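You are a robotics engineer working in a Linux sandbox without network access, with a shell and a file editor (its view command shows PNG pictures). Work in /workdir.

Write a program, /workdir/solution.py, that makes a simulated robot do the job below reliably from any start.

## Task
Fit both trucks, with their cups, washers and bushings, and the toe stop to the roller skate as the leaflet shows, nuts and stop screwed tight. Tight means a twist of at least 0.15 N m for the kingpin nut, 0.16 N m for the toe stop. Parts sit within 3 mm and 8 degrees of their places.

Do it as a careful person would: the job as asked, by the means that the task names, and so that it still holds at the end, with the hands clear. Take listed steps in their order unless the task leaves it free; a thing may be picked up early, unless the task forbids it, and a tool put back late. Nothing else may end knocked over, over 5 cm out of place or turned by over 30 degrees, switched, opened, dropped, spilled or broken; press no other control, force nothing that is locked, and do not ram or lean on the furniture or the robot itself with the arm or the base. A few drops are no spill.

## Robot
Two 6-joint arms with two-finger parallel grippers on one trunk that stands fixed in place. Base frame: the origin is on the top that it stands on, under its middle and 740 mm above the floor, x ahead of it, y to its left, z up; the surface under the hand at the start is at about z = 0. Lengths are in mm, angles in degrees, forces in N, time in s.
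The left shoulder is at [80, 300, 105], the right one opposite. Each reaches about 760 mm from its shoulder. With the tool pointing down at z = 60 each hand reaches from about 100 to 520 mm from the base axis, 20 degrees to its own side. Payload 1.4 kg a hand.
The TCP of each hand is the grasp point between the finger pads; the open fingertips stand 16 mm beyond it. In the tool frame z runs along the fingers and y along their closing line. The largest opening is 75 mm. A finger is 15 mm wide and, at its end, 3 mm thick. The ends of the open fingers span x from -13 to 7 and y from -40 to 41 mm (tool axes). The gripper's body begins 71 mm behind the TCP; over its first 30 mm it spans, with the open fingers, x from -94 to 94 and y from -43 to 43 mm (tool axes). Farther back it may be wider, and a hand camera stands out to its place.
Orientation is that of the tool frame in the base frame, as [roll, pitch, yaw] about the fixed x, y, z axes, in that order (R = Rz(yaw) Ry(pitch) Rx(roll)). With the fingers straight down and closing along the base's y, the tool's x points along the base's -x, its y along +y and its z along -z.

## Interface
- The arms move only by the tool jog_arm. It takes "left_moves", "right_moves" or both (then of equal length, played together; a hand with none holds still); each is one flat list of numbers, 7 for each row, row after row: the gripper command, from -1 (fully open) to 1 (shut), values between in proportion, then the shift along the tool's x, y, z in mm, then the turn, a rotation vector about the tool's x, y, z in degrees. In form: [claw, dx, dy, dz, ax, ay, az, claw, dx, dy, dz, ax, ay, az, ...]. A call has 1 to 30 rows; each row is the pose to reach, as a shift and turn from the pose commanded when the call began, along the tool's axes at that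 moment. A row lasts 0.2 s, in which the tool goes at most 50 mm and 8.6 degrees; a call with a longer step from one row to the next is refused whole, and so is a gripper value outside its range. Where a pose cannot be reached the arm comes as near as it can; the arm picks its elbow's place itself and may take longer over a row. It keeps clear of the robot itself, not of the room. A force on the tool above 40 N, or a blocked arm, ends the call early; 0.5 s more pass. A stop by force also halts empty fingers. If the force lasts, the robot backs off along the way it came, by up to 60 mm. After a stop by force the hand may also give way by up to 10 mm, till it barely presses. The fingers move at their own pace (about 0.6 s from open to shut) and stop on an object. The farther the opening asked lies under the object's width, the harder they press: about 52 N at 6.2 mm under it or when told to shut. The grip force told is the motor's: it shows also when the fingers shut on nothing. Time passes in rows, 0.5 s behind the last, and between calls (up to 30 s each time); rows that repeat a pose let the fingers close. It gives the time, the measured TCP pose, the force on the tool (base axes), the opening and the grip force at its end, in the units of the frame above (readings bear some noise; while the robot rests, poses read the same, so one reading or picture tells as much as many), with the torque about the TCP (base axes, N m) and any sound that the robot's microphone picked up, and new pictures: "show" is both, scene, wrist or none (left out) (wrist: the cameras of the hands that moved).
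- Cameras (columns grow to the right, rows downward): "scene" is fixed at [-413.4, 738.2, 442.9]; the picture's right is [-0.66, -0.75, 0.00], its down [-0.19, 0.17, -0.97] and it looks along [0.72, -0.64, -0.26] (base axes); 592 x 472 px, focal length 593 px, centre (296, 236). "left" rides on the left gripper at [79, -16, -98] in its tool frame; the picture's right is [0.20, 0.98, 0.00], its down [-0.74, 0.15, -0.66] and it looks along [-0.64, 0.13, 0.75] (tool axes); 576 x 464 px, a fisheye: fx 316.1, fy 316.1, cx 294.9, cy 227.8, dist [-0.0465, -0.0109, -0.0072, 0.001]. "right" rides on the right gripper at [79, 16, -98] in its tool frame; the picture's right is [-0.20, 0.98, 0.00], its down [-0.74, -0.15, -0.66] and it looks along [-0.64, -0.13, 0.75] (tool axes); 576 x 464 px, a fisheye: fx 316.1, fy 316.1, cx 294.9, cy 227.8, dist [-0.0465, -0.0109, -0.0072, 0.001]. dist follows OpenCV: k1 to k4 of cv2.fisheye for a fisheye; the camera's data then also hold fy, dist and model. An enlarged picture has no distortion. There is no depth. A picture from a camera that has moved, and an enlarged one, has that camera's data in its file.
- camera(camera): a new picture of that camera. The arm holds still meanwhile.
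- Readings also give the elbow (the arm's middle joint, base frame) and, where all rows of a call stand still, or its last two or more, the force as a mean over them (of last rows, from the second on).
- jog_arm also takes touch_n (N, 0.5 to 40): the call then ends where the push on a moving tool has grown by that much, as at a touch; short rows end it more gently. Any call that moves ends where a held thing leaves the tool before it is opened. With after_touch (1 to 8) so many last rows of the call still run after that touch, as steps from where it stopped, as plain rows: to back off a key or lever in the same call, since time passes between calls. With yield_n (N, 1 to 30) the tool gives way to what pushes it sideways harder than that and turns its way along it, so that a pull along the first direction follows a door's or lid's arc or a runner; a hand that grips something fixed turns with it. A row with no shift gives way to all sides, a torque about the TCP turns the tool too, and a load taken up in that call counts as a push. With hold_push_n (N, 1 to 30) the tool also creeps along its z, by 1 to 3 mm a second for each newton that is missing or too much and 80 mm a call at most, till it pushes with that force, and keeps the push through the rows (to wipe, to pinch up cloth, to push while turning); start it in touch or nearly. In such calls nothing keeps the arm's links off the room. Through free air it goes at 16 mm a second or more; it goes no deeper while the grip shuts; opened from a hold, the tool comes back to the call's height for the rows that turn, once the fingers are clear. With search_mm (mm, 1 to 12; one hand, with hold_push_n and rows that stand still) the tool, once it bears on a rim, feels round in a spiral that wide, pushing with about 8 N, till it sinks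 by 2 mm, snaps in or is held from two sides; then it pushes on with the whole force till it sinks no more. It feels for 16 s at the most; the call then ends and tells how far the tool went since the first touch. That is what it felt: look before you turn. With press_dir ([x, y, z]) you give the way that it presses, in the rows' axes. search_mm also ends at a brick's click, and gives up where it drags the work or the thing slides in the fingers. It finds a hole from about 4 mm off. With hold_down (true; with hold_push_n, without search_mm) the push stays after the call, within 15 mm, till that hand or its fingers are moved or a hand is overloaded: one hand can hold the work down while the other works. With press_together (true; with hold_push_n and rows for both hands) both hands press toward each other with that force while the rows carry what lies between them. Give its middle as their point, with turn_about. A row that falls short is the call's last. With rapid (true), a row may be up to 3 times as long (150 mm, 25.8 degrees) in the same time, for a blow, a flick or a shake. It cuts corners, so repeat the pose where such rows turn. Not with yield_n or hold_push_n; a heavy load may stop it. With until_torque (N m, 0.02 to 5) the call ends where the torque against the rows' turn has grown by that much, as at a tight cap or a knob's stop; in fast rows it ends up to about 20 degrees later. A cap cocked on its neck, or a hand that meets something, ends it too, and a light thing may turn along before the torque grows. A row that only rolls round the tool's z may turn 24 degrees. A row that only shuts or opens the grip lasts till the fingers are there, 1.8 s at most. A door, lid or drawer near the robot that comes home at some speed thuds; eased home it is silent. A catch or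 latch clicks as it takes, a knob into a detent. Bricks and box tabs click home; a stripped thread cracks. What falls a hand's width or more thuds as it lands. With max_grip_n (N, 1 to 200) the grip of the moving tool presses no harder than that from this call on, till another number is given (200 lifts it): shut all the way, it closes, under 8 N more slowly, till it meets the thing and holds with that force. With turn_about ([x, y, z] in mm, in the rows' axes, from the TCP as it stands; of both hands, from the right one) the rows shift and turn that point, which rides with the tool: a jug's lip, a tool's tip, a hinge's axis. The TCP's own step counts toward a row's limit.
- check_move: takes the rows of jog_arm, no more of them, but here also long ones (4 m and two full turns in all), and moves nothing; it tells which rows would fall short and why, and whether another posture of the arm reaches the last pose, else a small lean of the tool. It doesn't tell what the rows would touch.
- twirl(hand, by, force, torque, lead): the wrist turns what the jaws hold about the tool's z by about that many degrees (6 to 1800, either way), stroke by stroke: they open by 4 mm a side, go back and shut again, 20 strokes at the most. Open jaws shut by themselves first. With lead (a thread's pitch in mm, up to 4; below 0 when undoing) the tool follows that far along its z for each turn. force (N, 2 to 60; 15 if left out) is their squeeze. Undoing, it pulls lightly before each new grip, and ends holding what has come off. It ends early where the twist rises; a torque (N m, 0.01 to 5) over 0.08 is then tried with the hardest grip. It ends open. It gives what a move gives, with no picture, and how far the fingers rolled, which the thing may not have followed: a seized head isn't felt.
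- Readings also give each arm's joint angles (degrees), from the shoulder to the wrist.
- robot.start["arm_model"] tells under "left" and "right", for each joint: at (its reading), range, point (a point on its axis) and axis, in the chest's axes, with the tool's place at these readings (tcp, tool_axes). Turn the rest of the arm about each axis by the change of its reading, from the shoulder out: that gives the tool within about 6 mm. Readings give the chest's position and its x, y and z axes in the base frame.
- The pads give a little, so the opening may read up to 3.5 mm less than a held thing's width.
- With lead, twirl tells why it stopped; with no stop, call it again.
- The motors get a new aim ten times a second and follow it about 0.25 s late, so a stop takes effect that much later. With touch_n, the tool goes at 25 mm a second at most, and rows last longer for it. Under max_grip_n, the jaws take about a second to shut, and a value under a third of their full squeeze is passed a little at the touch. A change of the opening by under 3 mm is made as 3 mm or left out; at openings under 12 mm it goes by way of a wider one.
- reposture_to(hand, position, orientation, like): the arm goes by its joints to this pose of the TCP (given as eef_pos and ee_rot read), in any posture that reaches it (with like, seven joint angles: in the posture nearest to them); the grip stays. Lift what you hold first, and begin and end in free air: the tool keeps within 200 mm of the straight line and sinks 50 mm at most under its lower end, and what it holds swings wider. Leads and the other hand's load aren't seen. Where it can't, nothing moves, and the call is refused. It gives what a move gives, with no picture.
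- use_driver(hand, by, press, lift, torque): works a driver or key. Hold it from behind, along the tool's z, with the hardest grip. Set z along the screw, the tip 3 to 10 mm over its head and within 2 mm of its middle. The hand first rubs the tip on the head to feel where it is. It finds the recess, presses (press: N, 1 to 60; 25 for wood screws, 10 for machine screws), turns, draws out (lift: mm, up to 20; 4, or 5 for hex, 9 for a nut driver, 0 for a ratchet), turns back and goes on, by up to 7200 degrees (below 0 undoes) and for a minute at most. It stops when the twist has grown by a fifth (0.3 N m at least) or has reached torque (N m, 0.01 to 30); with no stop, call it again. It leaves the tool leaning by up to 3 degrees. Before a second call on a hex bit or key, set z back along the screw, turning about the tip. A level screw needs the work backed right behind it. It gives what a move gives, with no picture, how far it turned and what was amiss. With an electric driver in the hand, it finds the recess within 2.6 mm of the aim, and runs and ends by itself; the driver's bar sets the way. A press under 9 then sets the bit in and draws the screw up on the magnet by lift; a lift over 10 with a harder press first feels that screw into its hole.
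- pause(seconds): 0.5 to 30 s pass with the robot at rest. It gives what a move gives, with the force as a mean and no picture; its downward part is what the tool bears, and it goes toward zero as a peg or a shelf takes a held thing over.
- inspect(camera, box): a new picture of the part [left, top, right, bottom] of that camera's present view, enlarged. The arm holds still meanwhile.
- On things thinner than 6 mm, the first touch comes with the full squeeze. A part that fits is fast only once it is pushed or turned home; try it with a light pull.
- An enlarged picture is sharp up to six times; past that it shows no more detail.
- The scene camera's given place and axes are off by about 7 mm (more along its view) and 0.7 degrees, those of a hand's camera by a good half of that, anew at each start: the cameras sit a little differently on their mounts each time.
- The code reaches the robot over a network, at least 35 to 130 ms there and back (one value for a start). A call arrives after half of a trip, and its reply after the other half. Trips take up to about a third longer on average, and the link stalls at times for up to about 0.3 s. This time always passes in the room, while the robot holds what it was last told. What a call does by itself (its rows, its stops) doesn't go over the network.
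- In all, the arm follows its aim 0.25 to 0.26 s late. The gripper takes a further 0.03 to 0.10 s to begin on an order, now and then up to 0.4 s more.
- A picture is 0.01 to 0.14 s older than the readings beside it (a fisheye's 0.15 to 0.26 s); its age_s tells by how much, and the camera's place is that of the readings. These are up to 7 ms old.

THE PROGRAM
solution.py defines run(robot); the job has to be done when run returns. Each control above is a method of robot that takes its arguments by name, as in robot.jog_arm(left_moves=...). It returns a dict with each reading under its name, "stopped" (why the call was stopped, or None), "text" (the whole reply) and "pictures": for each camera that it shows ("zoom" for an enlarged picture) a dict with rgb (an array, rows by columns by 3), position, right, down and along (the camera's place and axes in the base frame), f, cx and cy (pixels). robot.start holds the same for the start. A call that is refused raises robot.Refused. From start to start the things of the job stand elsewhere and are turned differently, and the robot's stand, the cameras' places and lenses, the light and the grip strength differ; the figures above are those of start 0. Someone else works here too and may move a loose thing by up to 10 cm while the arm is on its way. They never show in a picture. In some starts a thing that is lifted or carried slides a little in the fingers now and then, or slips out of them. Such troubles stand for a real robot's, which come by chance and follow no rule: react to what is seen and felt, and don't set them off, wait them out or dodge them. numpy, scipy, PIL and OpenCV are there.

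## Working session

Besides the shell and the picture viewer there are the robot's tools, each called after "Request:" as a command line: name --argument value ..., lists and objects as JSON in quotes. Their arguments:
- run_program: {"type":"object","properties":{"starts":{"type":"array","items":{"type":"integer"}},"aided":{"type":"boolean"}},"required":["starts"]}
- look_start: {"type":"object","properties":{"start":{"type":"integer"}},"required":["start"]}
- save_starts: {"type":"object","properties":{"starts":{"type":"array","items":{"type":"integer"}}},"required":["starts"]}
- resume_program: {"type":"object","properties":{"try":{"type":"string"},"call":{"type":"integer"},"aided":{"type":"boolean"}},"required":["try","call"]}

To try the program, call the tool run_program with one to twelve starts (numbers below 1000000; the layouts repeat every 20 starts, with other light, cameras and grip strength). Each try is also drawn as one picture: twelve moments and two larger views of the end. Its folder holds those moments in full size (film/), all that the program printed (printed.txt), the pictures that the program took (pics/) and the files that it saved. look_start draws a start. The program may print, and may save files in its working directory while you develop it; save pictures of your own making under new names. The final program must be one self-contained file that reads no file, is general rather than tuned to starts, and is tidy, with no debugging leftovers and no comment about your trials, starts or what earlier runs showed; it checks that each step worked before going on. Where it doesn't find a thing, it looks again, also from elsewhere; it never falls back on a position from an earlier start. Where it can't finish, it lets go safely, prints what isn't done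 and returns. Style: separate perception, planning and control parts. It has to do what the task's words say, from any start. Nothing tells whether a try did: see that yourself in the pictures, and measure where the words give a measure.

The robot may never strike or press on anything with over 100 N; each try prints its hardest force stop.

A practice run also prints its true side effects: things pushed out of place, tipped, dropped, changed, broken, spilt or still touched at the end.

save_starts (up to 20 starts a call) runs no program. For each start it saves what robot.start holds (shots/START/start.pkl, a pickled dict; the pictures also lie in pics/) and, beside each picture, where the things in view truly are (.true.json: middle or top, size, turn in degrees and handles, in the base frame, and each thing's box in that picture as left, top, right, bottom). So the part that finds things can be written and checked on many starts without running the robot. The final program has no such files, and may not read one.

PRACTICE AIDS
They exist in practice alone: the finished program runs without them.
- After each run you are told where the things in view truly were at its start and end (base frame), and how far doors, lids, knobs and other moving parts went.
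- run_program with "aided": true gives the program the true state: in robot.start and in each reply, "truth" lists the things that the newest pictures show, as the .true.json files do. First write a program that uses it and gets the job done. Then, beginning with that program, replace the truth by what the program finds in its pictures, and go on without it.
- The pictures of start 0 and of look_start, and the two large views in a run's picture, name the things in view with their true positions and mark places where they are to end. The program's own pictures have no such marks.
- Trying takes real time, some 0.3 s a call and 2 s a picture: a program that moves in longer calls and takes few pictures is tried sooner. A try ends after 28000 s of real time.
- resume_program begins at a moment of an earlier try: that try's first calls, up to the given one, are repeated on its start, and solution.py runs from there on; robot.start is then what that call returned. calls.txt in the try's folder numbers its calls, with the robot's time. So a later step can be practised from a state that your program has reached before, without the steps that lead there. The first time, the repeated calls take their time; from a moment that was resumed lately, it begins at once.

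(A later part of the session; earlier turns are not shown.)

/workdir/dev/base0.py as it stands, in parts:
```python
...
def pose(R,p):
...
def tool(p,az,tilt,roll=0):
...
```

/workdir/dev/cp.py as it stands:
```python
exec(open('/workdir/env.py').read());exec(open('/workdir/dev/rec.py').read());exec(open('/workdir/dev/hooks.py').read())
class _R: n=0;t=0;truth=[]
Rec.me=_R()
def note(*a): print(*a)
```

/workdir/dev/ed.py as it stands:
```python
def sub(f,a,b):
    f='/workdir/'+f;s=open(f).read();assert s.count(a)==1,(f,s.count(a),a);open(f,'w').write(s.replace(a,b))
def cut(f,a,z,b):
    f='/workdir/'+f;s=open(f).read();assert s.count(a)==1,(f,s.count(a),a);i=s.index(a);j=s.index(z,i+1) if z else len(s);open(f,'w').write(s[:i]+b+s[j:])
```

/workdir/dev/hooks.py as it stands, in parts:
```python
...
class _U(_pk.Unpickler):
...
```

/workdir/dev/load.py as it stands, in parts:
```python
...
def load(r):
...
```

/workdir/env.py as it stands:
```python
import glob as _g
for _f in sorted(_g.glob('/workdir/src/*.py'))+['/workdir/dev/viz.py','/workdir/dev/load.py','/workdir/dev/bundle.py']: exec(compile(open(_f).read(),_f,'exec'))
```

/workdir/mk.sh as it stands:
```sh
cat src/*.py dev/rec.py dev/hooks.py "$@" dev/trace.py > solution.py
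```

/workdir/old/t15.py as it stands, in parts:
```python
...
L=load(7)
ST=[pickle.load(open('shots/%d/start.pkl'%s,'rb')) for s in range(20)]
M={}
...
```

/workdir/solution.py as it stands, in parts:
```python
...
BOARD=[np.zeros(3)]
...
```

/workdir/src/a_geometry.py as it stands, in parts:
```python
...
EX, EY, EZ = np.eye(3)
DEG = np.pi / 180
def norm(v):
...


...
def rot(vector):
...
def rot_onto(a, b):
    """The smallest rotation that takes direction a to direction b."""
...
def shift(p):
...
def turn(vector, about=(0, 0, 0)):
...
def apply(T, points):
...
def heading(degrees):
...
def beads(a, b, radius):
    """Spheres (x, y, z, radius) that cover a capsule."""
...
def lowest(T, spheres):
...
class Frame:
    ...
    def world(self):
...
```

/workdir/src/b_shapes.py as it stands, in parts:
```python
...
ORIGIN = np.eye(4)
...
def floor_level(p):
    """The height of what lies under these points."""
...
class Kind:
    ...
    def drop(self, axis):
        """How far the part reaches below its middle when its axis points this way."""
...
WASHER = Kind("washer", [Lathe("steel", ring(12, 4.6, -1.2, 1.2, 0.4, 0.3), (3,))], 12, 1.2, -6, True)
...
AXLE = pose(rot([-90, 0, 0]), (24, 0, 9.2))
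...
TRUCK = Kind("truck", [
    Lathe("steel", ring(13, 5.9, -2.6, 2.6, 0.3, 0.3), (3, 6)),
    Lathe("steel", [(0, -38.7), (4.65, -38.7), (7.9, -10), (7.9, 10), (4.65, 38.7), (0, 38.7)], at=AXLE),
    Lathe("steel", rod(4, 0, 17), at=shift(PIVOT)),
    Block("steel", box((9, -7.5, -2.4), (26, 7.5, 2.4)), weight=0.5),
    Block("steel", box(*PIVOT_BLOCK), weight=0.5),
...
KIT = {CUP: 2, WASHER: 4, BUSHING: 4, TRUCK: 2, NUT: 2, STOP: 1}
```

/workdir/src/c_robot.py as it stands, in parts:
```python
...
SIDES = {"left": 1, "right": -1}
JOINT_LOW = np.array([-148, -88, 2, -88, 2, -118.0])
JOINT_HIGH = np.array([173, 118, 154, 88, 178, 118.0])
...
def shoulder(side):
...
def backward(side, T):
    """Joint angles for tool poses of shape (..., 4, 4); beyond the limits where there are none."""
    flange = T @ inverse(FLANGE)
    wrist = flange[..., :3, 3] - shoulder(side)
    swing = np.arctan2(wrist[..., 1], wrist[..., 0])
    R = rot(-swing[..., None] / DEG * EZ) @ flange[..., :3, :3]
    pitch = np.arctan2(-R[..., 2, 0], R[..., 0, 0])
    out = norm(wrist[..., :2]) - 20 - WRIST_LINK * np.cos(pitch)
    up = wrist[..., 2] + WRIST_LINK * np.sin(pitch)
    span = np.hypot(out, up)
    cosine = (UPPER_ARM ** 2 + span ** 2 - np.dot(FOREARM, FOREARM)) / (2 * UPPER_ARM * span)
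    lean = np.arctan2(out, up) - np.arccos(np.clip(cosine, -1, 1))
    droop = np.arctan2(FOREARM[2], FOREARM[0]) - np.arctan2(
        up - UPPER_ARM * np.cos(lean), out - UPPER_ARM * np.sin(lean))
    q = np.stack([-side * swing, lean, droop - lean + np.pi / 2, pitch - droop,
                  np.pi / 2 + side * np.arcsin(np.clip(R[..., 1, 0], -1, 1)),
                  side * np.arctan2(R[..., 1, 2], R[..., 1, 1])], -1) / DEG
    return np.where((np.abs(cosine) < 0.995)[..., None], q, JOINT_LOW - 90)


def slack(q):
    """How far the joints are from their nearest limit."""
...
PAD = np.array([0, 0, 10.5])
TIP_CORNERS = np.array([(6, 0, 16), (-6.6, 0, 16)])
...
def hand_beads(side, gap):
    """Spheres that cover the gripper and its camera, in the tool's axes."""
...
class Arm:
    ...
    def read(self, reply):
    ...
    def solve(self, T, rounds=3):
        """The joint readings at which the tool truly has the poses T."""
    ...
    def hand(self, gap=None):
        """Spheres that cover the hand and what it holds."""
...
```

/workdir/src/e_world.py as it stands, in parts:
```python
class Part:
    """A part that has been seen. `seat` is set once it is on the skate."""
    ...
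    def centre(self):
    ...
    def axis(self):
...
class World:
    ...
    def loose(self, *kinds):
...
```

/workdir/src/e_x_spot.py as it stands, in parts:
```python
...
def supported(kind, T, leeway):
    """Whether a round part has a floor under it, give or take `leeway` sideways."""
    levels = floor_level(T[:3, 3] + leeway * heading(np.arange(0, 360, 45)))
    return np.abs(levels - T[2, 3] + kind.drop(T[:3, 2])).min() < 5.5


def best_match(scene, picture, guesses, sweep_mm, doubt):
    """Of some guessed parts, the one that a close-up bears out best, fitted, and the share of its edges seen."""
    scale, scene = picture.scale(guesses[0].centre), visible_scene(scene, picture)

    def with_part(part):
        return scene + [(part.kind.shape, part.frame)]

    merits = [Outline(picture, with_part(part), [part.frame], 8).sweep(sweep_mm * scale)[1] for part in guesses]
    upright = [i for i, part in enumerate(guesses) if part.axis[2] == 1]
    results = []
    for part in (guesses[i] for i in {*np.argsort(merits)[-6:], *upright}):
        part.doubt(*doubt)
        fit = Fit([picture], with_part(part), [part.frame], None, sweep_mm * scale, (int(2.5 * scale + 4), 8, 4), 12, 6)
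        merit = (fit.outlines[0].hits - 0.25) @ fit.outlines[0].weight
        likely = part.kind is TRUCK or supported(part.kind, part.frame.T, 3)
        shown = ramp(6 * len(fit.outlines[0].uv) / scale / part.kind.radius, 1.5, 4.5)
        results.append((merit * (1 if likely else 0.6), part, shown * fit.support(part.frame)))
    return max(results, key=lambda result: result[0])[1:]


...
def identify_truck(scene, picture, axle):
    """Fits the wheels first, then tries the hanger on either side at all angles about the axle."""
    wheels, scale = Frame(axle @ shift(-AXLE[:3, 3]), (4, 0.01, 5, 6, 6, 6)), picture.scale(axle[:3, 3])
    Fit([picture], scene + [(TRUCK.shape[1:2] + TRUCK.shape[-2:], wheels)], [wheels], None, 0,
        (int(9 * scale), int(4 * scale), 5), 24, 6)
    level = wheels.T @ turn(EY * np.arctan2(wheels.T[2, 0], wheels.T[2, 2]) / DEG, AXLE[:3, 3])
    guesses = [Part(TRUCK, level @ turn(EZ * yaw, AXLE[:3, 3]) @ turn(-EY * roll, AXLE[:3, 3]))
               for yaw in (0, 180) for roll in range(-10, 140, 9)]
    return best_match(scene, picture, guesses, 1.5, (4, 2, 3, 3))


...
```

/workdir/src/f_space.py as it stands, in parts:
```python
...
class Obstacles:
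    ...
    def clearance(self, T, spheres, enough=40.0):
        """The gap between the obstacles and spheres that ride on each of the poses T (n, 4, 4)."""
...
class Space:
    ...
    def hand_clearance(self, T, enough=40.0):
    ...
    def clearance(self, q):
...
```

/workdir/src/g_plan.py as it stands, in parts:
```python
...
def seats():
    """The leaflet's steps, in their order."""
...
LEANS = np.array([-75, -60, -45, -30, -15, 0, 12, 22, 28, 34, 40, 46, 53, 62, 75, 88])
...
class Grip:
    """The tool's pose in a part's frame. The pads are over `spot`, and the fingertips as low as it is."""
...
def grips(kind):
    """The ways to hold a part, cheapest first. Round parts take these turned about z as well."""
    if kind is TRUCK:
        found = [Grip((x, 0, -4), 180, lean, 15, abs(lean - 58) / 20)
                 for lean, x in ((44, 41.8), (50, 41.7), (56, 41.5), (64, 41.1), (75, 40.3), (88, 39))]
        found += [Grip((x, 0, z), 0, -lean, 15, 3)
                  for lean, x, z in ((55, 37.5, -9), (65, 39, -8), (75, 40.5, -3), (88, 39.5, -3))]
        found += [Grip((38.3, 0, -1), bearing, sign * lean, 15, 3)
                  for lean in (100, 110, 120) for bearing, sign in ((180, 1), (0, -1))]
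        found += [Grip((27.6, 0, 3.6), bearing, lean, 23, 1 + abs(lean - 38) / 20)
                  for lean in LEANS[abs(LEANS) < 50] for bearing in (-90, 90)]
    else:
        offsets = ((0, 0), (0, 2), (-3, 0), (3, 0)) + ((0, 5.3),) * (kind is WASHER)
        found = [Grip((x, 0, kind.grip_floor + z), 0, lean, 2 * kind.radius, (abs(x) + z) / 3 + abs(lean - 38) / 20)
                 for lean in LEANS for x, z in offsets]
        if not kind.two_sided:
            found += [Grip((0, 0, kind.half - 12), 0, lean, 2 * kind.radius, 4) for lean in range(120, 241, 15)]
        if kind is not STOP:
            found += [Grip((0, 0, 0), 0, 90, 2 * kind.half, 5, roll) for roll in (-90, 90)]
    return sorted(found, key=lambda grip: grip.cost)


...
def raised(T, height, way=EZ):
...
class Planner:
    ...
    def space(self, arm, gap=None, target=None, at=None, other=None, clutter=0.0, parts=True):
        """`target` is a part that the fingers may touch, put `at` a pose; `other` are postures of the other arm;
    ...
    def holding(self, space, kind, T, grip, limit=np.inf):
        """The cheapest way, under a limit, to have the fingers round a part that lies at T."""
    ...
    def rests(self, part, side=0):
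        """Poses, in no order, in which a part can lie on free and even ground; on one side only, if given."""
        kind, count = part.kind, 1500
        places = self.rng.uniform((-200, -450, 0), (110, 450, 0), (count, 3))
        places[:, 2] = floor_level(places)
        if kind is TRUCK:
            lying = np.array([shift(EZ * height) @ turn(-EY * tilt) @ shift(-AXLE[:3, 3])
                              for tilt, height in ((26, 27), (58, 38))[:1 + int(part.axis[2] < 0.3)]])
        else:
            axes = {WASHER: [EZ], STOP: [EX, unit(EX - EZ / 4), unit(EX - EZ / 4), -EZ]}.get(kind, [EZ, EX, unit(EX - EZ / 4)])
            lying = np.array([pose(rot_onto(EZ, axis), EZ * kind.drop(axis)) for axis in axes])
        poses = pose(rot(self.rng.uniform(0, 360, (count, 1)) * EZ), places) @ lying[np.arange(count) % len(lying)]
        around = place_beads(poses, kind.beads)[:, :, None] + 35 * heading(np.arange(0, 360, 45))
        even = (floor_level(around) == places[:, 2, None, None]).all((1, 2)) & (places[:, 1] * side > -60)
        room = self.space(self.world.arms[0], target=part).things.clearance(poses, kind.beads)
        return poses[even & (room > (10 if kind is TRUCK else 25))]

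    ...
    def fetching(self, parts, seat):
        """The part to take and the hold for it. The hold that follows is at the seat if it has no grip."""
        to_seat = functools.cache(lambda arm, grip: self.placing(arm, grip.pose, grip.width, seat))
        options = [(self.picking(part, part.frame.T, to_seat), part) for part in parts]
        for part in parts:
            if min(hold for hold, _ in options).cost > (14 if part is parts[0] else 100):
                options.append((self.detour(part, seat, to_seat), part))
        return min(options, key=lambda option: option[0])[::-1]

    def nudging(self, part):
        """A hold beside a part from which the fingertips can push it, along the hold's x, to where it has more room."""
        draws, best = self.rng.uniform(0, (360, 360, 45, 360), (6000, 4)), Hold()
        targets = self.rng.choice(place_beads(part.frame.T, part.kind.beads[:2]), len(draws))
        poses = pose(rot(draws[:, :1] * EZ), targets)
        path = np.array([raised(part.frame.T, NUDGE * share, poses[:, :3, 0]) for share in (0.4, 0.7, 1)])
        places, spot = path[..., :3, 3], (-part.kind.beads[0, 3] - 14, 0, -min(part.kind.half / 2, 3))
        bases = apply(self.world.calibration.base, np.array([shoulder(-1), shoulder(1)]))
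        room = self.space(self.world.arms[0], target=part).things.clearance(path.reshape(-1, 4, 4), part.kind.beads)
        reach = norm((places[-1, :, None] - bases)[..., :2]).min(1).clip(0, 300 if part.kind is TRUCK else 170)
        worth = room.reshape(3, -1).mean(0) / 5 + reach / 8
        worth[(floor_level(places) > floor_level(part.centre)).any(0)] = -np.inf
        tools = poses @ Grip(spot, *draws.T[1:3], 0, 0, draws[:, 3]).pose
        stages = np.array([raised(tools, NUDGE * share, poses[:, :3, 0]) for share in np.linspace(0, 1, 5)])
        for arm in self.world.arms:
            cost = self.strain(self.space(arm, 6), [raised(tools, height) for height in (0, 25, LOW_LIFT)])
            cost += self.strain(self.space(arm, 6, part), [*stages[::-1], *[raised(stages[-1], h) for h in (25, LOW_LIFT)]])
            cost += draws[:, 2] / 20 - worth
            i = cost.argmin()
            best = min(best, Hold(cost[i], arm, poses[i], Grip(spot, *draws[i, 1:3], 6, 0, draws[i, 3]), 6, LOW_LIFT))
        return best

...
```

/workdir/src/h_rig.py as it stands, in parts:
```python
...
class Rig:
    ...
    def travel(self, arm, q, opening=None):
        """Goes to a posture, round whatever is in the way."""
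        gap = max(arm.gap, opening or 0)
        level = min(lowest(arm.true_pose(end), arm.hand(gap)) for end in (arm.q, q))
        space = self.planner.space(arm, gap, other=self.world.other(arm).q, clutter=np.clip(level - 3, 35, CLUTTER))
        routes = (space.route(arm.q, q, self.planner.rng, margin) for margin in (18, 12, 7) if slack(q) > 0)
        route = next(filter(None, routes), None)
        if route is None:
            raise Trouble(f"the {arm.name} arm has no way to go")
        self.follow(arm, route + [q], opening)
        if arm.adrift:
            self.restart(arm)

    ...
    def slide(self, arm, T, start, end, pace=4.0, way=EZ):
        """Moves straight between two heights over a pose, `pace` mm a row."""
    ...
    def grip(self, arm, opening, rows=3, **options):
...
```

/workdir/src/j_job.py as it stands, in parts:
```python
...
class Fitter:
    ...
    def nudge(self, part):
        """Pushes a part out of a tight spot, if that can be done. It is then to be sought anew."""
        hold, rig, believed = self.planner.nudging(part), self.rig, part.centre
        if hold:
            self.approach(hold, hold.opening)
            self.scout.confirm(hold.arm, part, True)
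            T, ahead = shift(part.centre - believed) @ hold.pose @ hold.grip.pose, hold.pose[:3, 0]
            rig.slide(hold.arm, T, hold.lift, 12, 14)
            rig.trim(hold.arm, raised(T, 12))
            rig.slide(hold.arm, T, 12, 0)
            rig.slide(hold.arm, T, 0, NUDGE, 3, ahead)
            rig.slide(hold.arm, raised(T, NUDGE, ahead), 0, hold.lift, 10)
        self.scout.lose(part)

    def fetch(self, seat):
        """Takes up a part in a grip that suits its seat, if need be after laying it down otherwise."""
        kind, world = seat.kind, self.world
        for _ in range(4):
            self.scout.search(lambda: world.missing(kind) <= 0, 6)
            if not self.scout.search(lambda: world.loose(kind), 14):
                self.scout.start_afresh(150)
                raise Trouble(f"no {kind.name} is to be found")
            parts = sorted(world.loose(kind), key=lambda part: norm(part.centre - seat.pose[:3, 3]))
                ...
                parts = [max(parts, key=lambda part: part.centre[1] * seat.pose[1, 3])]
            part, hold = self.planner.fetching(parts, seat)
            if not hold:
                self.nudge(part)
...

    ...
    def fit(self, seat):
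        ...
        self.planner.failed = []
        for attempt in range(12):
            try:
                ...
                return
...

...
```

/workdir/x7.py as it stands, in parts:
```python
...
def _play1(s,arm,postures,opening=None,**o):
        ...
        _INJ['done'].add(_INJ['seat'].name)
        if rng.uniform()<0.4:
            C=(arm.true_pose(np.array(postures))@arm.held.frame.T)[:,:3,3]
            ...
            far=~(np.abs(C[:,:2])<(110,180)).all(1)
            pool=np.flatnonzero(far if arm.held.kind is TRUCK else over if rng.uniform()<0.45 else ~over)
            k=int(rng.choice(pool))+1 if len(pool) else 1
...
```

View /workdir/pics/m.png

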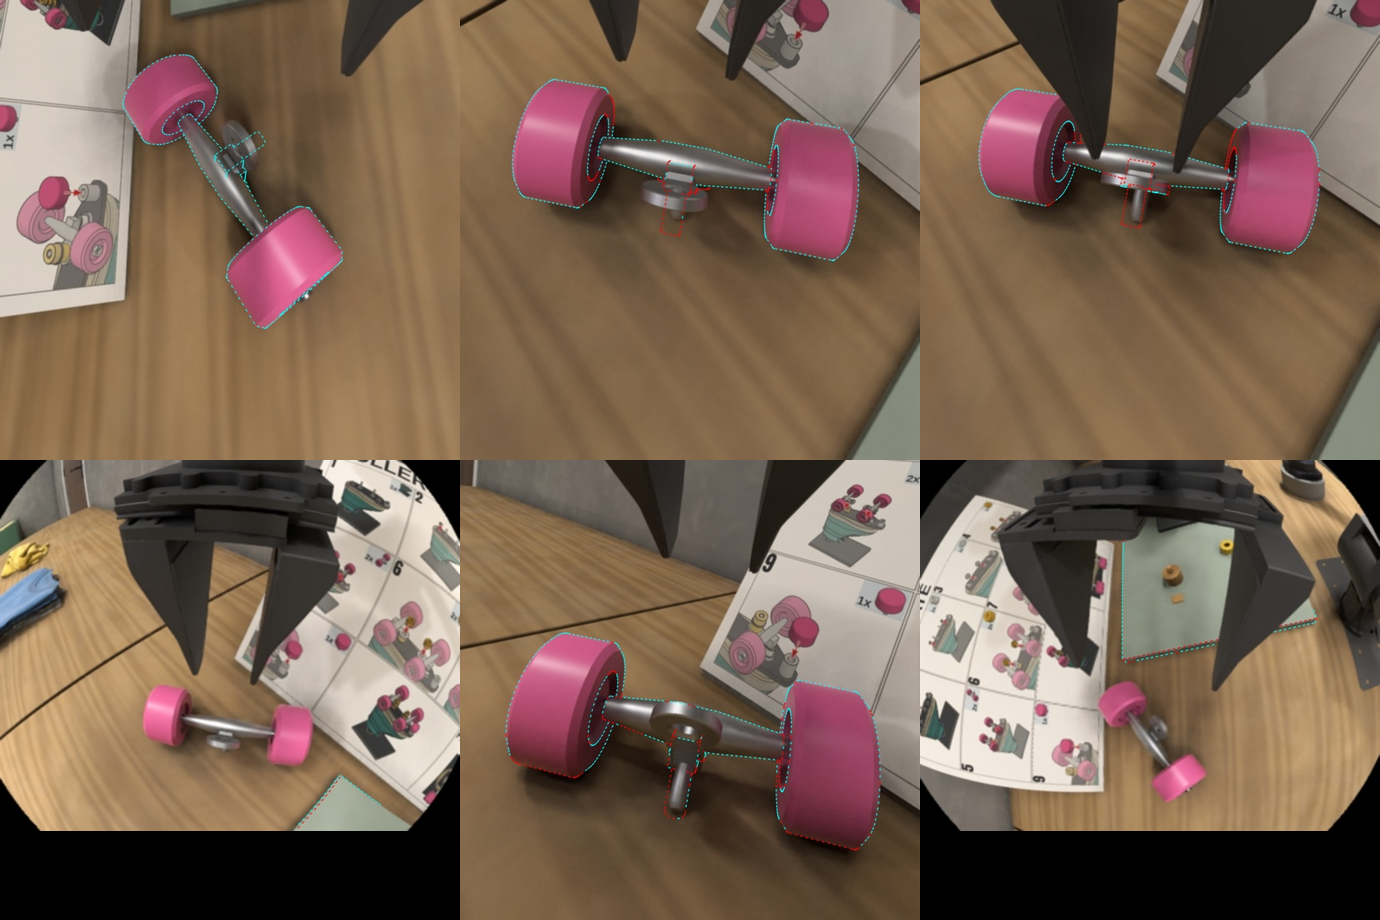

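```bash
cd /workdir && cat > e1.py <<'E'
exec(open('dev/ed.py').read())
sub('src/c_robot.py','[-148, -88, 2, -88, 2, -118.0]','[-148, -88, 21, -88, 2, -118.0]')
sub('src/c_robot.py','(np.abs(cosine) < 0.995)','(np.abs(cosine) < 1)')
sub('src/h_rig.py','''        gap = max(arm.gap, opening or 0)
''','''        gap = opening or arm.gap
        if gap < arm.gap - 5:
            self.grip(arm, gap, 1)
''')
sub('src/e_x_spot.py','''    guesses = [Part(TRUCK, level @ turn(EZ * yaw, AXLE[:3, 3]) @ turn(-EY * roll, AXLE[:3, 3]))
               for yaw in (0, 180) for roll in range(-10, 140, 9)]
''','''    poses = [level @ turn(EZ * yaw, AXLE[:3, 3]) @ turn(-EY * roll, AXLE[:3, 3])
             for yaw in (0, 180) for roll in range(-82, 160, 9)]
    guesses = [Part(TRUCK, T) for T in [T for T in poses if supported(TRUCK, T, 12)] or poses]
''')
sub('src/e_x_spot.py','''    """Whether a round part has a floor under it, give or take `leeway` sideways."""
    levels = floor_level(T[:3, 3] + leeway * heading(np.arange(0, 360, 45)))
''','''    """Whether a round part lies on a floor, or a truck's ring over it, give or take `leeway` sideways."""
    levels = floor_level(T[:3, 3] + leeway * heading(np.arange(0, 360, 45)))
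    if kind is TRUCK:
        return T[2, 3] - 13 * norm(T[:2, 2]) > levels.min() - 4
''')
sub('src/e_x_spot.py','likely = part.kind is TRUCK or supported(part.kind, part.frame.T, 3)','likely = supported(part.kind, part.frame.T, 3)')
sub('src/e_x_spot.py','''def best_match(''','''def rested(kind, T):
    """The pose of a round part without the slight tilt or depth in the floor that a fit may have left."""
    if kind is TRUCK:
        return T
    if abs(T[2, 2]) > 0.985:
        T = pose(rot_onto(T[:3, 2], np.sign(T[2, 2]) * EZ) @ T[:3, :3], T[:3, 3])
    sunk = floor_level(T[:3, 3]) + kind.drop(T[:3, 2]) - T[2, 3]
    return shift(EZ * sunk * (0 < sunk < 5)) @ T


def best_match(''')
sub('src/j_job.py','''            part, hold = self.planner.fetching(parts, seat)
''','''            for part in parts:
                part.frame.T = rested(kind, part.frame.T)
            part, hold = self.planner.fetching(parts, seat)
''')
sub('src/j_job.py','for attempt in range(12):','for attempt in range(20):')
sub('src/g_plan.py','''                  for lean in LEANS[abs(LEANS) < 50] for bearing in (-90, 90)]
''','''                  for lean in LEANS[abs(LEANS) < 50] for bearing in (-90, 90)]
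        found += [Grip((0, 0, -5), bearing, lean, 26, 6) for lean in range(-30, 46, 15) for bearing in (0, 180)]
''')
E
python3 e1.py; cat t7.py; grep -n -E "TROUBLE|NUDGE|INJECT|PICK| part " runs/024_start92/notes.txt | tail -42 | cut -c1-170
```

```text
exec(open('dev/cp.py').read())
import time,sys
from multiprocessing import Pool
def job(a):
    run,cp,seed=a
    n,f=_U(open('runs/%s/cp_%04d.pkl'%(run,cp),'rb')).load()
    rng=np.random.default_rng(seed);seat=seats()[6];P=f.planner
    part=max(f.world.loose(TRUCK),key=lambda p:p.centre[1]) if seed else None
    if part is None or part.centre[1]<0: part=Part(TRUCK,ORIGIN);f.world.parts.append(part)
    B=shift(EZ*27)@turn(-EY*125)@shift(-AXLE[:3,3])
    if seed==0:
        T=pose(rot(EZ*32))@B;T[:2,3]=(126.9,463.4)
    else:
        while 1:
            p=rng.uniform((-150,50,0),(130,470,0));p[2]=floor_level(p);T=pose(rot(EZ*rng.uniform(0,360)),p)@B
            if P.space(f.world.arms[0],target=part).things.clearance(T[None],TRUCK.beads)[0]>-3: break
    part.frame.T=T;out=[seed,part.centre.round(),round(np.arctan2(T[1,1],T[0,1])/DEG-90)];t=time.time()
    for i in range(4):
        _,h=P.fetching([part],seat)
        if not h: h=P.nudging(part);out+=['FAIL',h and (h.arm.name,round(h.cost),h.pose[:3,0].round(1),h.pose[:3,3].round())];break
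        out.append('%s l%d c%.0f'%(h.arm.name[0],h.grip.lean,h.cost))
        if h.then.grip is None: break
        T=h.then.pose
        if T[2,2]<.7: T=raised(T,-11)@turn(EY*32,AXLE[:3,3]);out.append("t58")
        part.frame.T=T
    return out+['%.0fs'%(time.time()-t)]
with Pool(2) as p:
    for r in p.imap(job,[('021_start79',246,s) for s in (3,6,8,11,19)]): print(*r,flush=True)
205:[400 636s 995]  part 0.51 tru(53.4,-414.9,8.3) t28 TRUE tru(-1,-1,-1) t26
206:[404 641s 1001]  part 0.46 tru(54.4,-416.6,8.7) t26 TRUE tru(-2,1,-1) t26
215:[431 680s 1079] PICK bus(-46.4,162.1,17.7) t2 left cost 0.9 lean 40 w21 o35 
219:[437 695s 1095]  part 0.74 bus(-45.8,162.8,18.4) t2 TRUE bus(-0,-1,-0) t0
220:[440 700s 1099]  part 0.65 bus(-45.1,163.1,18.0) t1 TRUE bus(-1,-1,-0) t0
228:[466 740s 1172] PICK bus(-152.7,-110.7,10.9) t90 right cost 5.1 lean 62 w21 o35 
231:[471 752s 1185]  part 0.77 bus(-152.3,-109.8,10.6) t90 TRUE bus(0,-1,-1) t90
232:[474 756s 1189]  part 0.82 bus(-151.3,-108.1,11.0) t90 TRUE bus(-1,-3,-1) t90
234:[481 772s 1207] INJECT bus(-1.0,-28.3,273.4) t0
235:[483 776s 1211] TROUBLE the right arm was stopped: injected _pl place travel follow
241:[488 782s 1232] PICK was(-95.1,-245.1,23.8) t0 right cost 1.0 lean 40 w24 o38 
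243:[492 797s 1247]  part 0.71 was(-94.2,-244.9,23.8) t0 TRUE was(-1,-0,-1) t0
244:[496 801s 1250]  part 0.67 was(-94.8,-245.7,24.4) t0 TRUE was(-0,1,-1) t0
253:[518 831s 1327] PICK was(11.2,131.6,14.1) t6 left cost 8.5 lean 46 w24 o31 
256:[523 846s 1343]  part 0.77 was(10.6,131.1,13.3) t0 TRUE was(-1,1,-0) t0
257:[523 846s 1343] TROUBLE something is in the way of a washer run fit fetch pick
258:[524 849s 1360] NUDGE was(10.6,131.1,13.3) t0
260:[524 849s 1366] TROUBLE a washer lay where it can't be gripped run run fit fetch
265:[529 864s 1395] NUDGE was(10.6,131.5,12.4) t0
267:[529 864s 1404] TROUBLE a washer lay where it can't be gripped run run fit fetch
273:[534 882s 1442] PICK was(10.8,132.3,15.3) t5 left cost 14.1 lean 46 w24 o38 
276:[538 903s 1460]  part 0.81 was(10.4,130.2,13.4) t0 TRUE was(-0,2,-0) t0
277:[538 903s 1461] TROUBLE something is in the way of a washer run fit fetch pick
278:[539 905s 1475] NUDGE was(10.4,130.2,13.4) t0
280:[539 905s 1480] TROUBLE a washer lay where it can't be gripped run run fit fetch
294:[553 925s 1535] NUDGE was(11.2,131.3,11.9) t1
296:[553 925s 1544] TROUBLE a washer lay where it can't be gripped run run fit fetch
300:[557 947s 1570] NUDGE was(11.0,130.9,11.9) t1
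302:[557 947s 1575] TROUBLE a washer lay where it can't be gripped run run fit fetch
308:[563 962s 1599] NUDGE was(10.9,131.0,12.7) t1
310:[563 962s 1605] TROUBLE a washer lay where it can't be gripped run run fit fetch
315:[567 978s 1631] NUDGE was(11.1,131.4,12.9) t2
317:[567 978s 1639] TROUBLE a washer lay where it can't be gripped run run fit fetch
323:[573 996s 1669] NUDGE was(11.3,130.9,12.1) t1
325:[573 996s 1676] TROUBLE a washer lay where it can't be gripped run run fit fetch
330:[577 1012s 1752] PICK was(10.7,131.4,14.1) t5 left cost 33.7 lean 53 w24 o38 
334:[583 1050s 1782]  part 0.80 was(11.7,130.9,13.6) t0 TRUE was(-2,1,-1) t0
335:[587 1055s 1786]  part 0.65 was(11.7,131.6,14.1) t0 TRUE was(-2,0,-1) t0
336:[592 1063s 1825] TROUBLE the left hand doesn't hold the part as it should fit fetch pick check_grip
337:[594 1067s 1850] NUDGE was(11.7,131.6,14.1) t0
339:[594 1067s 1855] TROUBLE a washer lay where it can't be gripped run run fit fetch
340:[594 1067s 1855] TROUBLE the front upper washer couldn't be fitted <module> run run fit
```

```bash
cd /workdir && cat > e1.py <<'E'
exec(open('dev/ed.py').read())
sub('src/g_plan.py','(-part.kind.beads[0, 3] - 14, 0, -min(part.kind.half / 2, 3))','(-part.kind.beads[0, 3] - 14, 0, 2 if part.kind is WASHER else -2.5)')
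sub('src/j_job.py','''            rig.slide(hold.arm, T, hold.lift, 12, 14)
''','''            T = raised(T, min(part.centre[2] - 2.5 - lowest(T, hold.arm.hand()), 0))
            rig.slide(hold.arm, T, hold.lift, 12, 14)
''')
E
python3 e1.py; cat > t7.py <<'E'
exec(open('dev/cp.py').read())
import time,sys
from multiprocessing import Pool
def job(a):
    run,cp,seed,kind=a;kind={k.name:k for k in KIT}[kind]
    n,f=_U(open('runs/%s/cp_%04d.pkl'%(run,cp),'rb')).load()
    rng=np.random.default_rng(seed);seat=seats()[6 if kind is TRUCK else 10];P=f.planner
    part=max(f.world.loose(kind),key=lambda p:p.centre[1])
    if part.centre[1]<0: part=Part(kind,ORIGIN);f.world.parts.append(part)
    B=shift(EZ*27)@turn(EY*56)@shift(-AXLE[:3,3]) if kind is TRUCK else shift(EZ*1.2)
    if seed==0:
        T=pose(rot(EZ*34))@B;T[:2,3]=(79,431) if kind is TRUCK else (11,131);T[2,3]+=floor_level(T[:3,3])
    else:
        while 1:
            p=rng.uniform((-150,50,0),(130,470,0));p[2]=floor_level(p);T=pose(rot(EZ*rng.uniform(0,360)),p)@B
            if P.space(f.world.arms[0],target=part).things.clearance(T[None],kind.beads)[0]>-3*(kind is TRUCK): break
    part.frame.T=T;out=[seed,part.centre.round(),round(np.arctan2(T[1,1],T[0,1])/DEG-90)];t=time.time()
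    for i in range(4):
        _,h=P.fetching([part],seat)
        if not h: h=P.nudging(part);out+=['FAIL',h and (h.arm.name,round(h.cost),h.pose[:3,0].round(1),h.pose[:3,3].round())];break
        out.append('%s l%d w%d c%.0f'%(h.arm.name[0],h.grip.lean,h.grip.width,h.cost))
        if h.then.grip is None: break
        T=h.then.pose
        if T[2,2]<.7 and kind is TRUCK: T=raised(T,-11)@turn(EY*32,AXLE[:3,3]);out.append("t58")
        part.frame.T=T
    return out+['%.0fs'%(time.time()-t)]
with Pool(2) as p:
    for r in p.imap(job,[('024_start79',254,s,'truck') for s in range(10)]+[('024_start92',488,s,'washer') for s in range(12)]): print(*r,flush=True)
E
export OMP_NUM_THREADS=1 OPENBLAS_NUM_THREADS=1; ls runs/024_start92 | grep cp_ | tail -3; timeout 550 python3 t7.py
```

```text
cp_0466.pkl
cp_0488.pkl
cp_0518.pkl
0 [ 79. 431.  42.] 34 FAIL ('left', -38, array([-0.1, -1. ,  0. ]), array([127., 397.,  27.])) 3s
1 [-27. 456.  42.] -18 FAIL ('left', -41, array([ 1. , -0.3,  0. ]), array([-24., 397.,  27.])) 6s
2 [ -2. 349.  42.] 20 FAIL ('left', -41, array([0.9, 0.4, 0. ]), array([ -1., 408.,  27.])) 7s
3 [-50. 302.  54.] -16 FAIL ('left', -32, array([0.8, 0.6, 0. ]), array([-45., 244.,  39.])) 7s
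4 [ 96. 255.  54.] 29 FAIL ('left', -39, array([-0.3, -1. ,  0. ]), array([ 87., 313.,  39.])) 4s
5 [ 80. 369.  42.] -257 l l15 w26 c207 l l28 w23 c17 l l50 w15 c5 6s
6 [-117.  128.   42.] -204 FAIL ('left', -32, array([ 0.5, -0.9,  0. ]), array([-114.,  187.,   27.])) 11s
7 [ 22. 406.  42.] 81 FAIL ('left', -43, array([0.3, 1. , 0. ]), array([ 79., 418.,  27.])) 7s
8 [-63. 485.  42.] -76 l l0 w26 c19 l l50 w15 c5 4s
9 [ 32. 445.  42.] -29 FAIL ('left', -42, array([0.8, 0.6, 0. ]), array([ 23., 387.,  27.])) 7s
0 [ 11. 131.  13.] 34 FAIL ('left', -23, array([-1. ,  0.2,  0. ]), array([ 11., 131.,  13.])) 14s
1 [ -7. 449.   1.] -18 l l40 w24 c2 2s
2 [-77. 175.  13.] 33 l l40 w24 c2 2s
3 [-126.  149.   13.] -150 l l40 w24 c2 2s
4 [114. 265.  13.] 29 l l40 w24 c2 2s
5 [ 75. 389.   1.] -257 l l40 w24 c2 2s
6 [  1. 194.  13.] -225 l l40 w24 c2 2s
7 [ 25. 427.   1.] 81 l l40 w24 c2 1s
8 [-58. 465.   1.] -76 l l40 w24 c2 1s
9 [ 94. 170.  13.] -80 l l40 w24 c2 2s
10 [118. 137.  13.] 54 l l40 w24 c2 2s
11 [-114.  260.   13.] 10 l l40 w24 c4 3s
```

```bash
cd /workdir && cat > t9.py <<'E'
exec(open('dev/cp.py').read())
n,f=_U(open('runs/024_start79/cp_0254.pkl','rb')).load()
P=f.planner;part=Part(TRUCK,ORIGIN);f.world.parts.append(part);arm=f.world.arms[0]
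print(apply(f.world.calibration.base,shoulder(1)))
for roll in (-56,26):
  B=shift(EZ*27)@turn(-EY*roll)@shift(-AXLE[:3,3]);T=pose(rot(EZ*34))@B;T[:2,3]=(79,431) if roll<0 else (0,400);part.frame.T=T
  for bearing in (0,180):
    for lean in range(-60,76,15):
        g=Grip((0,0,-5),bearing,lean,26,6)
        sp=P.space(arm,target=part,at=T);sp.hand=hand_beads(1,33);tool=T@g.pose
        q=arm.solve(np.array([tool,raised(tool,52)]))
        print(roll,bearing,lean,'wl %.0f'%(-np.arcsin(tool[2,0])/DEG),'things %.1f all %.1f'%(sp.things.clearance(tool[None],sp.hand)[0],sp.hand_clearance(tool[None])[0]),slack(q).round(),q[0].round(),P.holding(sp,TRUCK,T,g).cost)
E
python3 t9.py
```

```text
[-213.32  331.87  103.96]
-56 0 -60 wl -64 things -28.1 all -42.4 [-90. -90.] [-238. -178.  -69. -178.  -88. -208.] inf
-56 0 -45 wl -79 things -29.9 all -60.2 [-90. -90.] [-238. -178.  -69. -178.  -88. -208.] inf
-56 0 -30 wl -86 things -40.4 all -40.4 [-90. -90.] [-238. -178.  -69. -178.  -88. -208.] inf
-56 0 -15 wl -71 things -38.0 all -38.0 [-90. -90.] [-238. -178.  -69. -178.  -88. -208.] inf
-56 0 0 wl -56 things -42.1 all -42.1 [-90. -90.] [-238. -178.  -69. -178.  -88. -208.] inf
-56 0 15 wl -41 things -25.3 all -25.3 [-23. -34.] [-23.  62.  49. 111.  84.   8.] inf
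-56 0 30 wl -26 things -3.2 all -3.2 [ -5. -16.] [-23.  46.  68.  93.  86.  10.] inf
-56 0 45 wl -11 things 3.5 all 3.5 [12.  1.] [-21.  31.  86.  76.  88.  12.] inf
-56 0 60 wl 4 things 3.5 all 3.5 [29. 18.] [-20.  17. 102.  59.  92.  13.] 6.900667691678864
-56 0 75 wl 19 things 3.5 all 3.5 [35. 34.] [-18.   3. 119.  42.  96.  15.] 6.599971354138664
-56 180 -60 wl -4 things 3.5 all 3.5 [-45. -44.] [ -15.   -0.  123.   56.   92. -163.] inf
-56 180 -45 wl 11 things 3.5 all 3.5 [-47. -47.] [ -18.   13.  107.   73.   88. -165.] inf
-56 180 -30 wl 26 things 3.5 all 3.5 [-51. -50.] [ -20.   26.   91.   90.   85. -169.] inf
-56 180 -15 wl 41 things 2.5 all 2.5 [-53. -53.] [ -22.   41.   74.  107.   83. -171.] inf
-56 180 0 wl 56 things -0.1 all -0.1 [-56. -56.] [ -23.   57.   55.  125.   82. -174.] inf
-56 180 15 wl 71 things -2.9 all -21.6 [-60. -90.] [ -24.   77.   27.  148.   81. -177.] inf
-56 180 30 wl 86 things -18.6 all -39.4 [-90. -90.] [-238. -178.  -69. -178.  -88. -208.] inf
-56 180 45 wl 79 things -26.1 all -30.5 [-90. -90.] [-238. -178.  -69. -178.  -88. -208.] inf
-56 180 60 wl 64 things -37.8 all -37.8 [-90. -90.] [-238. -178.  -69. -178.  -88. -208.] inf
-56 180 75 wl 49 things -42.1 all -56.9 [-90. -90.] [-238. -178.  -69. -178.  -88. -208.] inf
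26 0 -60 wl -34 things -9.7 all -9.7 [ 7. -3.] [-23.  36.  97.  81.  85.   8.] inf
26 0 -45 wl -19 things -10.6 all -10.6 [20.  8.] [-22.  22. 110.  68.  87.  10.] inf
26 0 -30 wl -4 things -8.1 all -8.1 [32. 20.] [-20.   8. 122.  55.  90.  13.] inf
26 0 -15 wl 11 things -9.4 all -9.4 [19. 28.] [-18.  -6. 135.  43.  94.  15.] inf
26 0 0 wl 26 things -4.2 all -4.2 [ 6. 16.] [-14. -20. 148.  30.  99.  17.] inf
26 0 15 wl 41 things -9.4 all -9.4 [-7.  4.] [ -8. -35. 161.  19. 107.  19.] inf
26 0 30 wl 56 things -13.9 all -28.5 [-19.  -8.] [  1. -50. 173.   8. 119.  20.] inf
26 0 45 wl 71 things 2.6 all -40.5 [-32. -20.] [ 11. -67. 186.  -1. 133.  18.] inf
26 0 60 wl 86 things 3.5 all -31.9 [-123.  -34.] [  23. -211.  185.  126.  146.    6.] inf
26 0 75 wl 79 things -12.0 all -31.9 [-150. -143.] [  29. -238.  167.  141.  150.  -20.] inf
26 180 -60 wl -86 things -3.4 all -60.5 [-148. -141.] [  27. -236.  167.  170.  150. -173.] inf
26 180 -45 wl -71 things -12.2 all -36.2 [-139.  -35.] [  28. -227.  186.  171.  146. -149.] inf
26 180 -30 wl -56 things -11.7 all -33.6 [-34. -24.] [  21.  -49.  188.    4.  133. -142.] inf
26 180 -15 wl -41 things -12.1 all -18.7 [-27. -27.] [   9.  -49.  176.   23.  117. -145.] inf
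26 180 0 wl -26 things 3.5 all 0.8 [-33. -33.] [  -2.  -37.  164.   33.  104. -151.] inf
26 180 15 wl -11 things 3.5 all 3.2 [-39. -39.] [  -9.  -25.  152.   45.   95. -157.] inf
26 180 30 wl 4 things 3.5 all 3.5 [-44. -44.] [ -15.  -11.  139.   58.   89. -162.] inf
26 180 45 wl 19 things -1.3 all -1.3 [-48. -48.] [ -19.    4.  126.   71.   86. -166.] inf
26 180 60 wl 34 things -6.8 all -6.8 [-52. -52.] [ -21.   18.  113.   84.   83. -170.] inf
26 180 75 wl 49 things -8.4 all -8.4 [-55. -55.] [ -23.   33.  101.   97.   82. -173.] inf
```

```bash
cd /workdir && cat > e1.py <<'E'
exec(open('dev/ed.py').read())
sub('src/g_plan.py','''        found += [Grip((0, 0, -5), bearing, lean, 26, 6) for lean in range(-30, 46, 15) for bearing in (0, 180)]
''','''        found += [Grip((3, 0, -5), bearing, sign * lean, 26, 6)
                  for lean in range(10, 81, 10) for bearing, sign in ((0, 1), (180, -1))]
''')
sub('src/g_plan.py','''            lying = np.array([shift(EZ * height) @ turn(-EY * tilt) @ shift(-AXLE[:3, 3])
                              for tilt, height in ((26, 27), (58, 38))[:1 + int(part.axis[2] < 0.3)]])
''','''            halfway = [(58, 38)] if part.axis[2] < 0.3 else [(-5, 31)] if part.frame.world[2, 0] < -0.5 else []
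            lying = np.array([shift(EZ * height) @ turn(-EY * tilt) @ shift(-AXLE[:3, 3])
                              for tilt, height in [(26, 27)] + halfway])
''')
E
python3 e1.py; sed -i "s/+\[('024_start92',488,s,'washer') for s in range(12)\]//; s/range(10)/range(20)/" t7.py; export OMP_NUM_THREADS=1 OPENBLAS_NUM_THREADS=1; timeout 550 python3 t7.py; cat > t9.py <<'E'
exec(open('dev/cp.py').read())
for g in grips(TRUCK):
    if g.width==26: print(g.lean,apply(g.pose,PAD),apply(g.pose,TIP_CORNERS).ravel())
E
python3 t9.py
```

```text
0 [ 79. 431.  42.] 34 l l50 w26 c288 l l34 w23 c14 l l50 w15 c5 7s
1 [-27. 456.  42.] -18 l l50 w26 c244 l l34 w23 c14 l l50 w15 c5 7s
2 [ -2. 349.  42.] 20 l l50 w26 c277 l l34 w23 c14 l l50 w15 c5 7s
3 [-50. 302.  54.] -16 l l50 w26 c247 l l34 w23 c14 l l50 w15 c5 7s
4 [ 96. 255.  54.] 29 l l50 w26 c284 l l34 w23 c14 l l50 w15 c5 7s
5 [ 80. 369.  42.] -257 l l-20 w26 c20 l l44 w15 c5 3s
6 [-117.  128.   42.] -204 l l-20 w26 c19 l l44 w15 c5 3s
7 [ 22. 406.  42.] 81 l l40 w26 c304 l l34 w23 c14 l l50 w15 c5 6s
8 [-63. 485.  42.] -76 l l-10 w26 c19 l l44 w15 c5 3s
9 [ 32. 445.  42.] -29 l l50 w26 c234 l l34 w23 c14 l l50 w15 c5 7s
10 [-20. 434.  42.] -238 l l40 w26 c275 l l34 w23 c14 l l50 w15 c5 7s
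11 [-123.  425.   42.] 47 l l40 w26 c297 l l34 w23 c14 l l50 w15 c5 7s
12 [-89. 429.  42.] 65 l l50 w26 c307 l l34 w23 c14 l l50 w15 c5 7s
13 [-149.  447.   42.] 1 l l50 w26 c261 l l34 w23 c14 l l50 w15 c5 7s
14 [ 69. 218.  54.] -50 l l50 w26 c217 l l34 w23 c14 l l50 w15 c5 6s
15 [ 24. 387.  42.] 16 l l50 w26 c274 l l34 w23 c14 l l50 w15 c5 6s
16 [ 43. 315.  54.] -97 l l-20 w26 c21 l l44 w15 c5 3s
17 [-147.  464.   42.] 13 l l50 w26 c271 l l34 w23 c14 l l50 w15 c5 6s
18 [-56. 341.  42.] 30 l l50 w26 c284 l l34 w23 c14 l l50 w15 c5 6s
19 [-52. 431.  42.] 22 l l50 w26 c278 l l34 w23 c14 l l50 w15 c5 6s
10 [3.   0.   1.46] [-1.95  0.   -5.   10.45  0.   -2.81]
-10 [3.   0.   1.56] [ 9.86 -0.   -2.81 -2.54  0.   -5.  ]
20 [3.   0.   2.22] [-0.76  0.   -5.   11.08  0.   -0.69]
-20 [3.   0.   2.43] [10.52 -0.   -0.69 -1.32  0.   -5.  ]
30 [3.   0.   2.76] [ 0.55  0.   -5.   11.47  0.    1.3 ]
-30 [3.   0.   3.06] [10.95 -0.    1.3   0.03  0.   -5.  ]
40 [3.   0.   3.07] [ 1.94  0.   -5.   11.59  0.    3.1 ]
-40 [3.   0.   3.46] [11.13 -0.    3.1   1.48  0.   -5.  ]
50 [3.   0.   3.13] [ 3.36  0.   -5.   11.46  0.    4.65]
-50 [3.   0.   3.59] [11.07 -0.    4.65  2.97  0.   -5.  ]
60 [3.   0.   2.95] [ 4.76  0.   -5.   11.06  0.    5.91]
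-60 [3.   0.   3.47] [10.76 -0.    5.91  4.46 -0.   -5.  ]
70 [3.   0.   2.52] [ 6.12  0.   -5.   10.43  0.    6.84]
-70 [3.   0.   3.08] [10.22 -0.    6.84  5.91 -0.   -5.  ]
80 [3.   0.   1.86] [ 7.37  0.   -5.    9.56  0.    7.41]
-80 [3.   0.   2.45] [ 9.46 -0.    7.41  7.27 -0.   -5.  ]
```

```bash
cd /workdir && sed -i 's/Grip((3, 0, -5), bearing, sign \* lean, 26, 6)/Grip((1.5, 0, -9), bearing, sign * lean, 26, 6)/' src/g_plan.py && sed -i 's/range(20)\]/range(4)]/' t7.py && export OMP_NUM_THREADS=1 OPENBLAS_NUM_THREADS=1; timeout 550 python3 t7.py; cat t1.py; cat x6.py
```

```text
0 [ 79. 431.  42.] 34 l l50 w26 c288 l l34 w23 c14 l l50 w15 c5 6s
1 [-27. 456.  42.] -18 l l50 w26 c243 l l34 w23 c14 l l50 w15 c5 7s
2 [ -2. 349.  42.] 20 l l50 w26 c275 l l34 w23 c14 l l50 w15 c5 6s
3 [-50. 302.  54.] -16 l l50 w26 c247 l l34 w23 c14 l l50 w15 c5 6s
exec(open('dev/cp.py').read())
from multiprocessing import Pool
def layout(n,rng):
    D=glob.glob('runs/012_start%d'%n)+glob.glob('runs/013_start%d'%(n+20))+glob.glob('runs/009_start%d'%n);L=load(D[0]);B=np.r_[BOARDS[n],0];w=World(pickle.load(open('shots/%d/start.pkl'%n,'rb')));w.calibration.origin=shift(-B)
    for a in w.arms: a.refresh()
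    for e in L[:3 if n==2 else 20]:
        for t in e['r'].get('truth',[]):
            k=NAMES.get(t['name']);c=t['centre']-B if k else 0
            if not k or any(norm(c-p.c)<5 for p in w.parts): continue
            if k is TRUCK: T=pose(rot(EZ*t['yaw'])@rot(-EY*t['tilt']),c)@shift((-13.5,0,0))
            else:
                d=(180 if c[0]<-130 else 90*np.sign(c[1])) if 20<t['tilt']<70 else rng.uniform(0,360);T=pose(rot(EZ*d)@rot(EY*t['tilt']),c)
            p=Part(k,T);p.c=c;w.parts.append(p)
    return w
def job(n):
    w=layout(n,np.random.default_rng(n+int(sys.argv[1])));pl=Planner(w);out=[];t0=time.process_time()
    for seat in seats():
        s=''
        for k in range(3):
            P=[p for p in w.parts if p.kind is seat.kind and not p.seat]
            if seat.kind is TRUCK: P=sorted(P,key=lambda p:-p.c[1])[:1]
            if not P: s='-';break
            part,h=pl.fetching(P,seat)
            if not h: s+="FAIL"+str(bool(pl.nudging(part)));break
            s+='%s%.0f'%(h.arm.name[0],h.cost)+('CE'[h.grip.width>20] if seat.kind is TRUCK else '')
            if h.then.grip is None: break
            part.frame.T=h.then.pose;s+='>'
        if seat.threaded: a=pl.screwing(seat);s+='/%s%d'%(a[1].name[0],a[0])
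        if P: part.seat=seat;part.frame.T=seat.pose
        out.append(s)
    return '%d %s %.0fs'%(n,' '.join(out),time.process_time()-t0)
if __name__=='__main__':
  with Pool(2) as P: print('\n'.join(P.map(job,[int(a) for a in sys.argv[2:]] or range(20),1)))

_seats=seats
def seats(): return _seats()[:1]
```

```bash
cd /workdir && export OMP_NUM_THREADS=1 OPENBLAS_NUM_THREADS=1; timeout 570 python3 t1.py 1 2 3 4 9 10 14 19 7 | cut -c1-200; grep -E "^(2|3|4|9|10|14|19|7) " t1.out | cut -c1-200
```

```text
2 l3 r2 l0 r0 l0 r0 l6E r6E r5 r5 r2 FAILFalse l2/l114 l2/r114 r1/r108 33s
3 l2 r2 l0 r0 l0 r0 l10C>l4C r17E>r5C r0 l2 l1 r1 l2/l114 r5/r114 r1/r114 23s
4 l2 r2 l0 l0 l0 l0 l11C>l8E r5C l2 r1 r2 r1 l1/l114 l2/r108 r1/r108 16s
9 l2 r2 l0 r1 l0 r1 l5E r15E>r4C r2 r10 l2 r1 l1/l114 l2/r108 r1/r108 23s
10 l2 r2 r0 r0 r0 r1 l7C r7E l1 l2 l1 l3 l2/l108 r3/r114 r1/r114 15s
14 l2 r2 r0 r0 r0 r0 l5C r8E r6 l9 l1 l3 l2/l108 r14>r3/r114 r1/r114 28s
19 l2 r3 r2 r3 r1 l2 l14E>l4C r15E>r5C l2 l7 l7 r10 l2/l114 l2/r108 r1/r102 44s
7 l2 r2 l0 l1 l1 r2 l8E r5C l3 r7 l3 r2 l3/l108 l13>l3/r114 r1/r114 30s
2 l2 r5 l0 l0 l0 r0 l6E r6E r4 r4 l1 FAIL l2/l108 r2/r108 r1/r108 33s
3 l2 r2 r0 r0 r0 r0 l10C>l4C r16E>r6C r0 l2 r1 r1 l2/l108 l4/r108 r1/r114 25s
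4 l2 r2 l0 r0 l0 l0 l11C>l8E r5C l1 l1 l1 l1 l2/l108 r2/r108 r1/r108 13s
7 l2 r5 l0 l0 l1 r1 l9E r4C l4 r6 l2 l2 l4/l102 l13>l3/r114 l1/r114 29s
9 l2 r2 l0 l0 l0 l0 l6E r15E>r4C r1 r5 l1 r1 l2/l108 l3/r108 r1/r108 17s
10 l2 r2 l0 r0 r0 r0 l7C r7E r0 r1 r1 r1 r2/l108 r2/r108 r1/r114 12s
14 l2 r2 l0 r0 r0 r0 l5C r8E r7 l11>l1 r1 r1 r2/l108 r13>r2/r108 r1/r114 34s
19 l2 r2 l0 r0 l0 r0 l15E>l4C r15E>r5C l2 l2 r1 l2 r2/l108 r2/r108 r2/r102 32s
```

```bash
cd /workdir && python3 - <<'E'
s=open('x7.py').read()
s=s.replace("NMAX=45","NMAX=70").replace("if rng.uniform()<0.4:","if rng.uniform()<0.33 and BOARD[0][0]>300:")
s=s.replace("pool=np.flatnonzero(far if arm.held.kind is TRUCK else over if rng.uniform()<0.45 else ~over)","pool=np.flatnonzero((far if arm.held.kind is TRUCK else ~(np.abs(C[:,:2])<(60,130)).all(1))&(np.arange(len(C))<12))")
open('x7.py','w').write(s)
E
sh mk.sh x7.py; python3 -c "import ast;ast.parse(open('/workdir/solution.py').read())"; rm -rf runs/024_start8[2-6]/pics runs/024_start9*/pics; df -h /workdir | tail -1
```

```text
/dev/vda        252G  2.5G   79G   4% /
```

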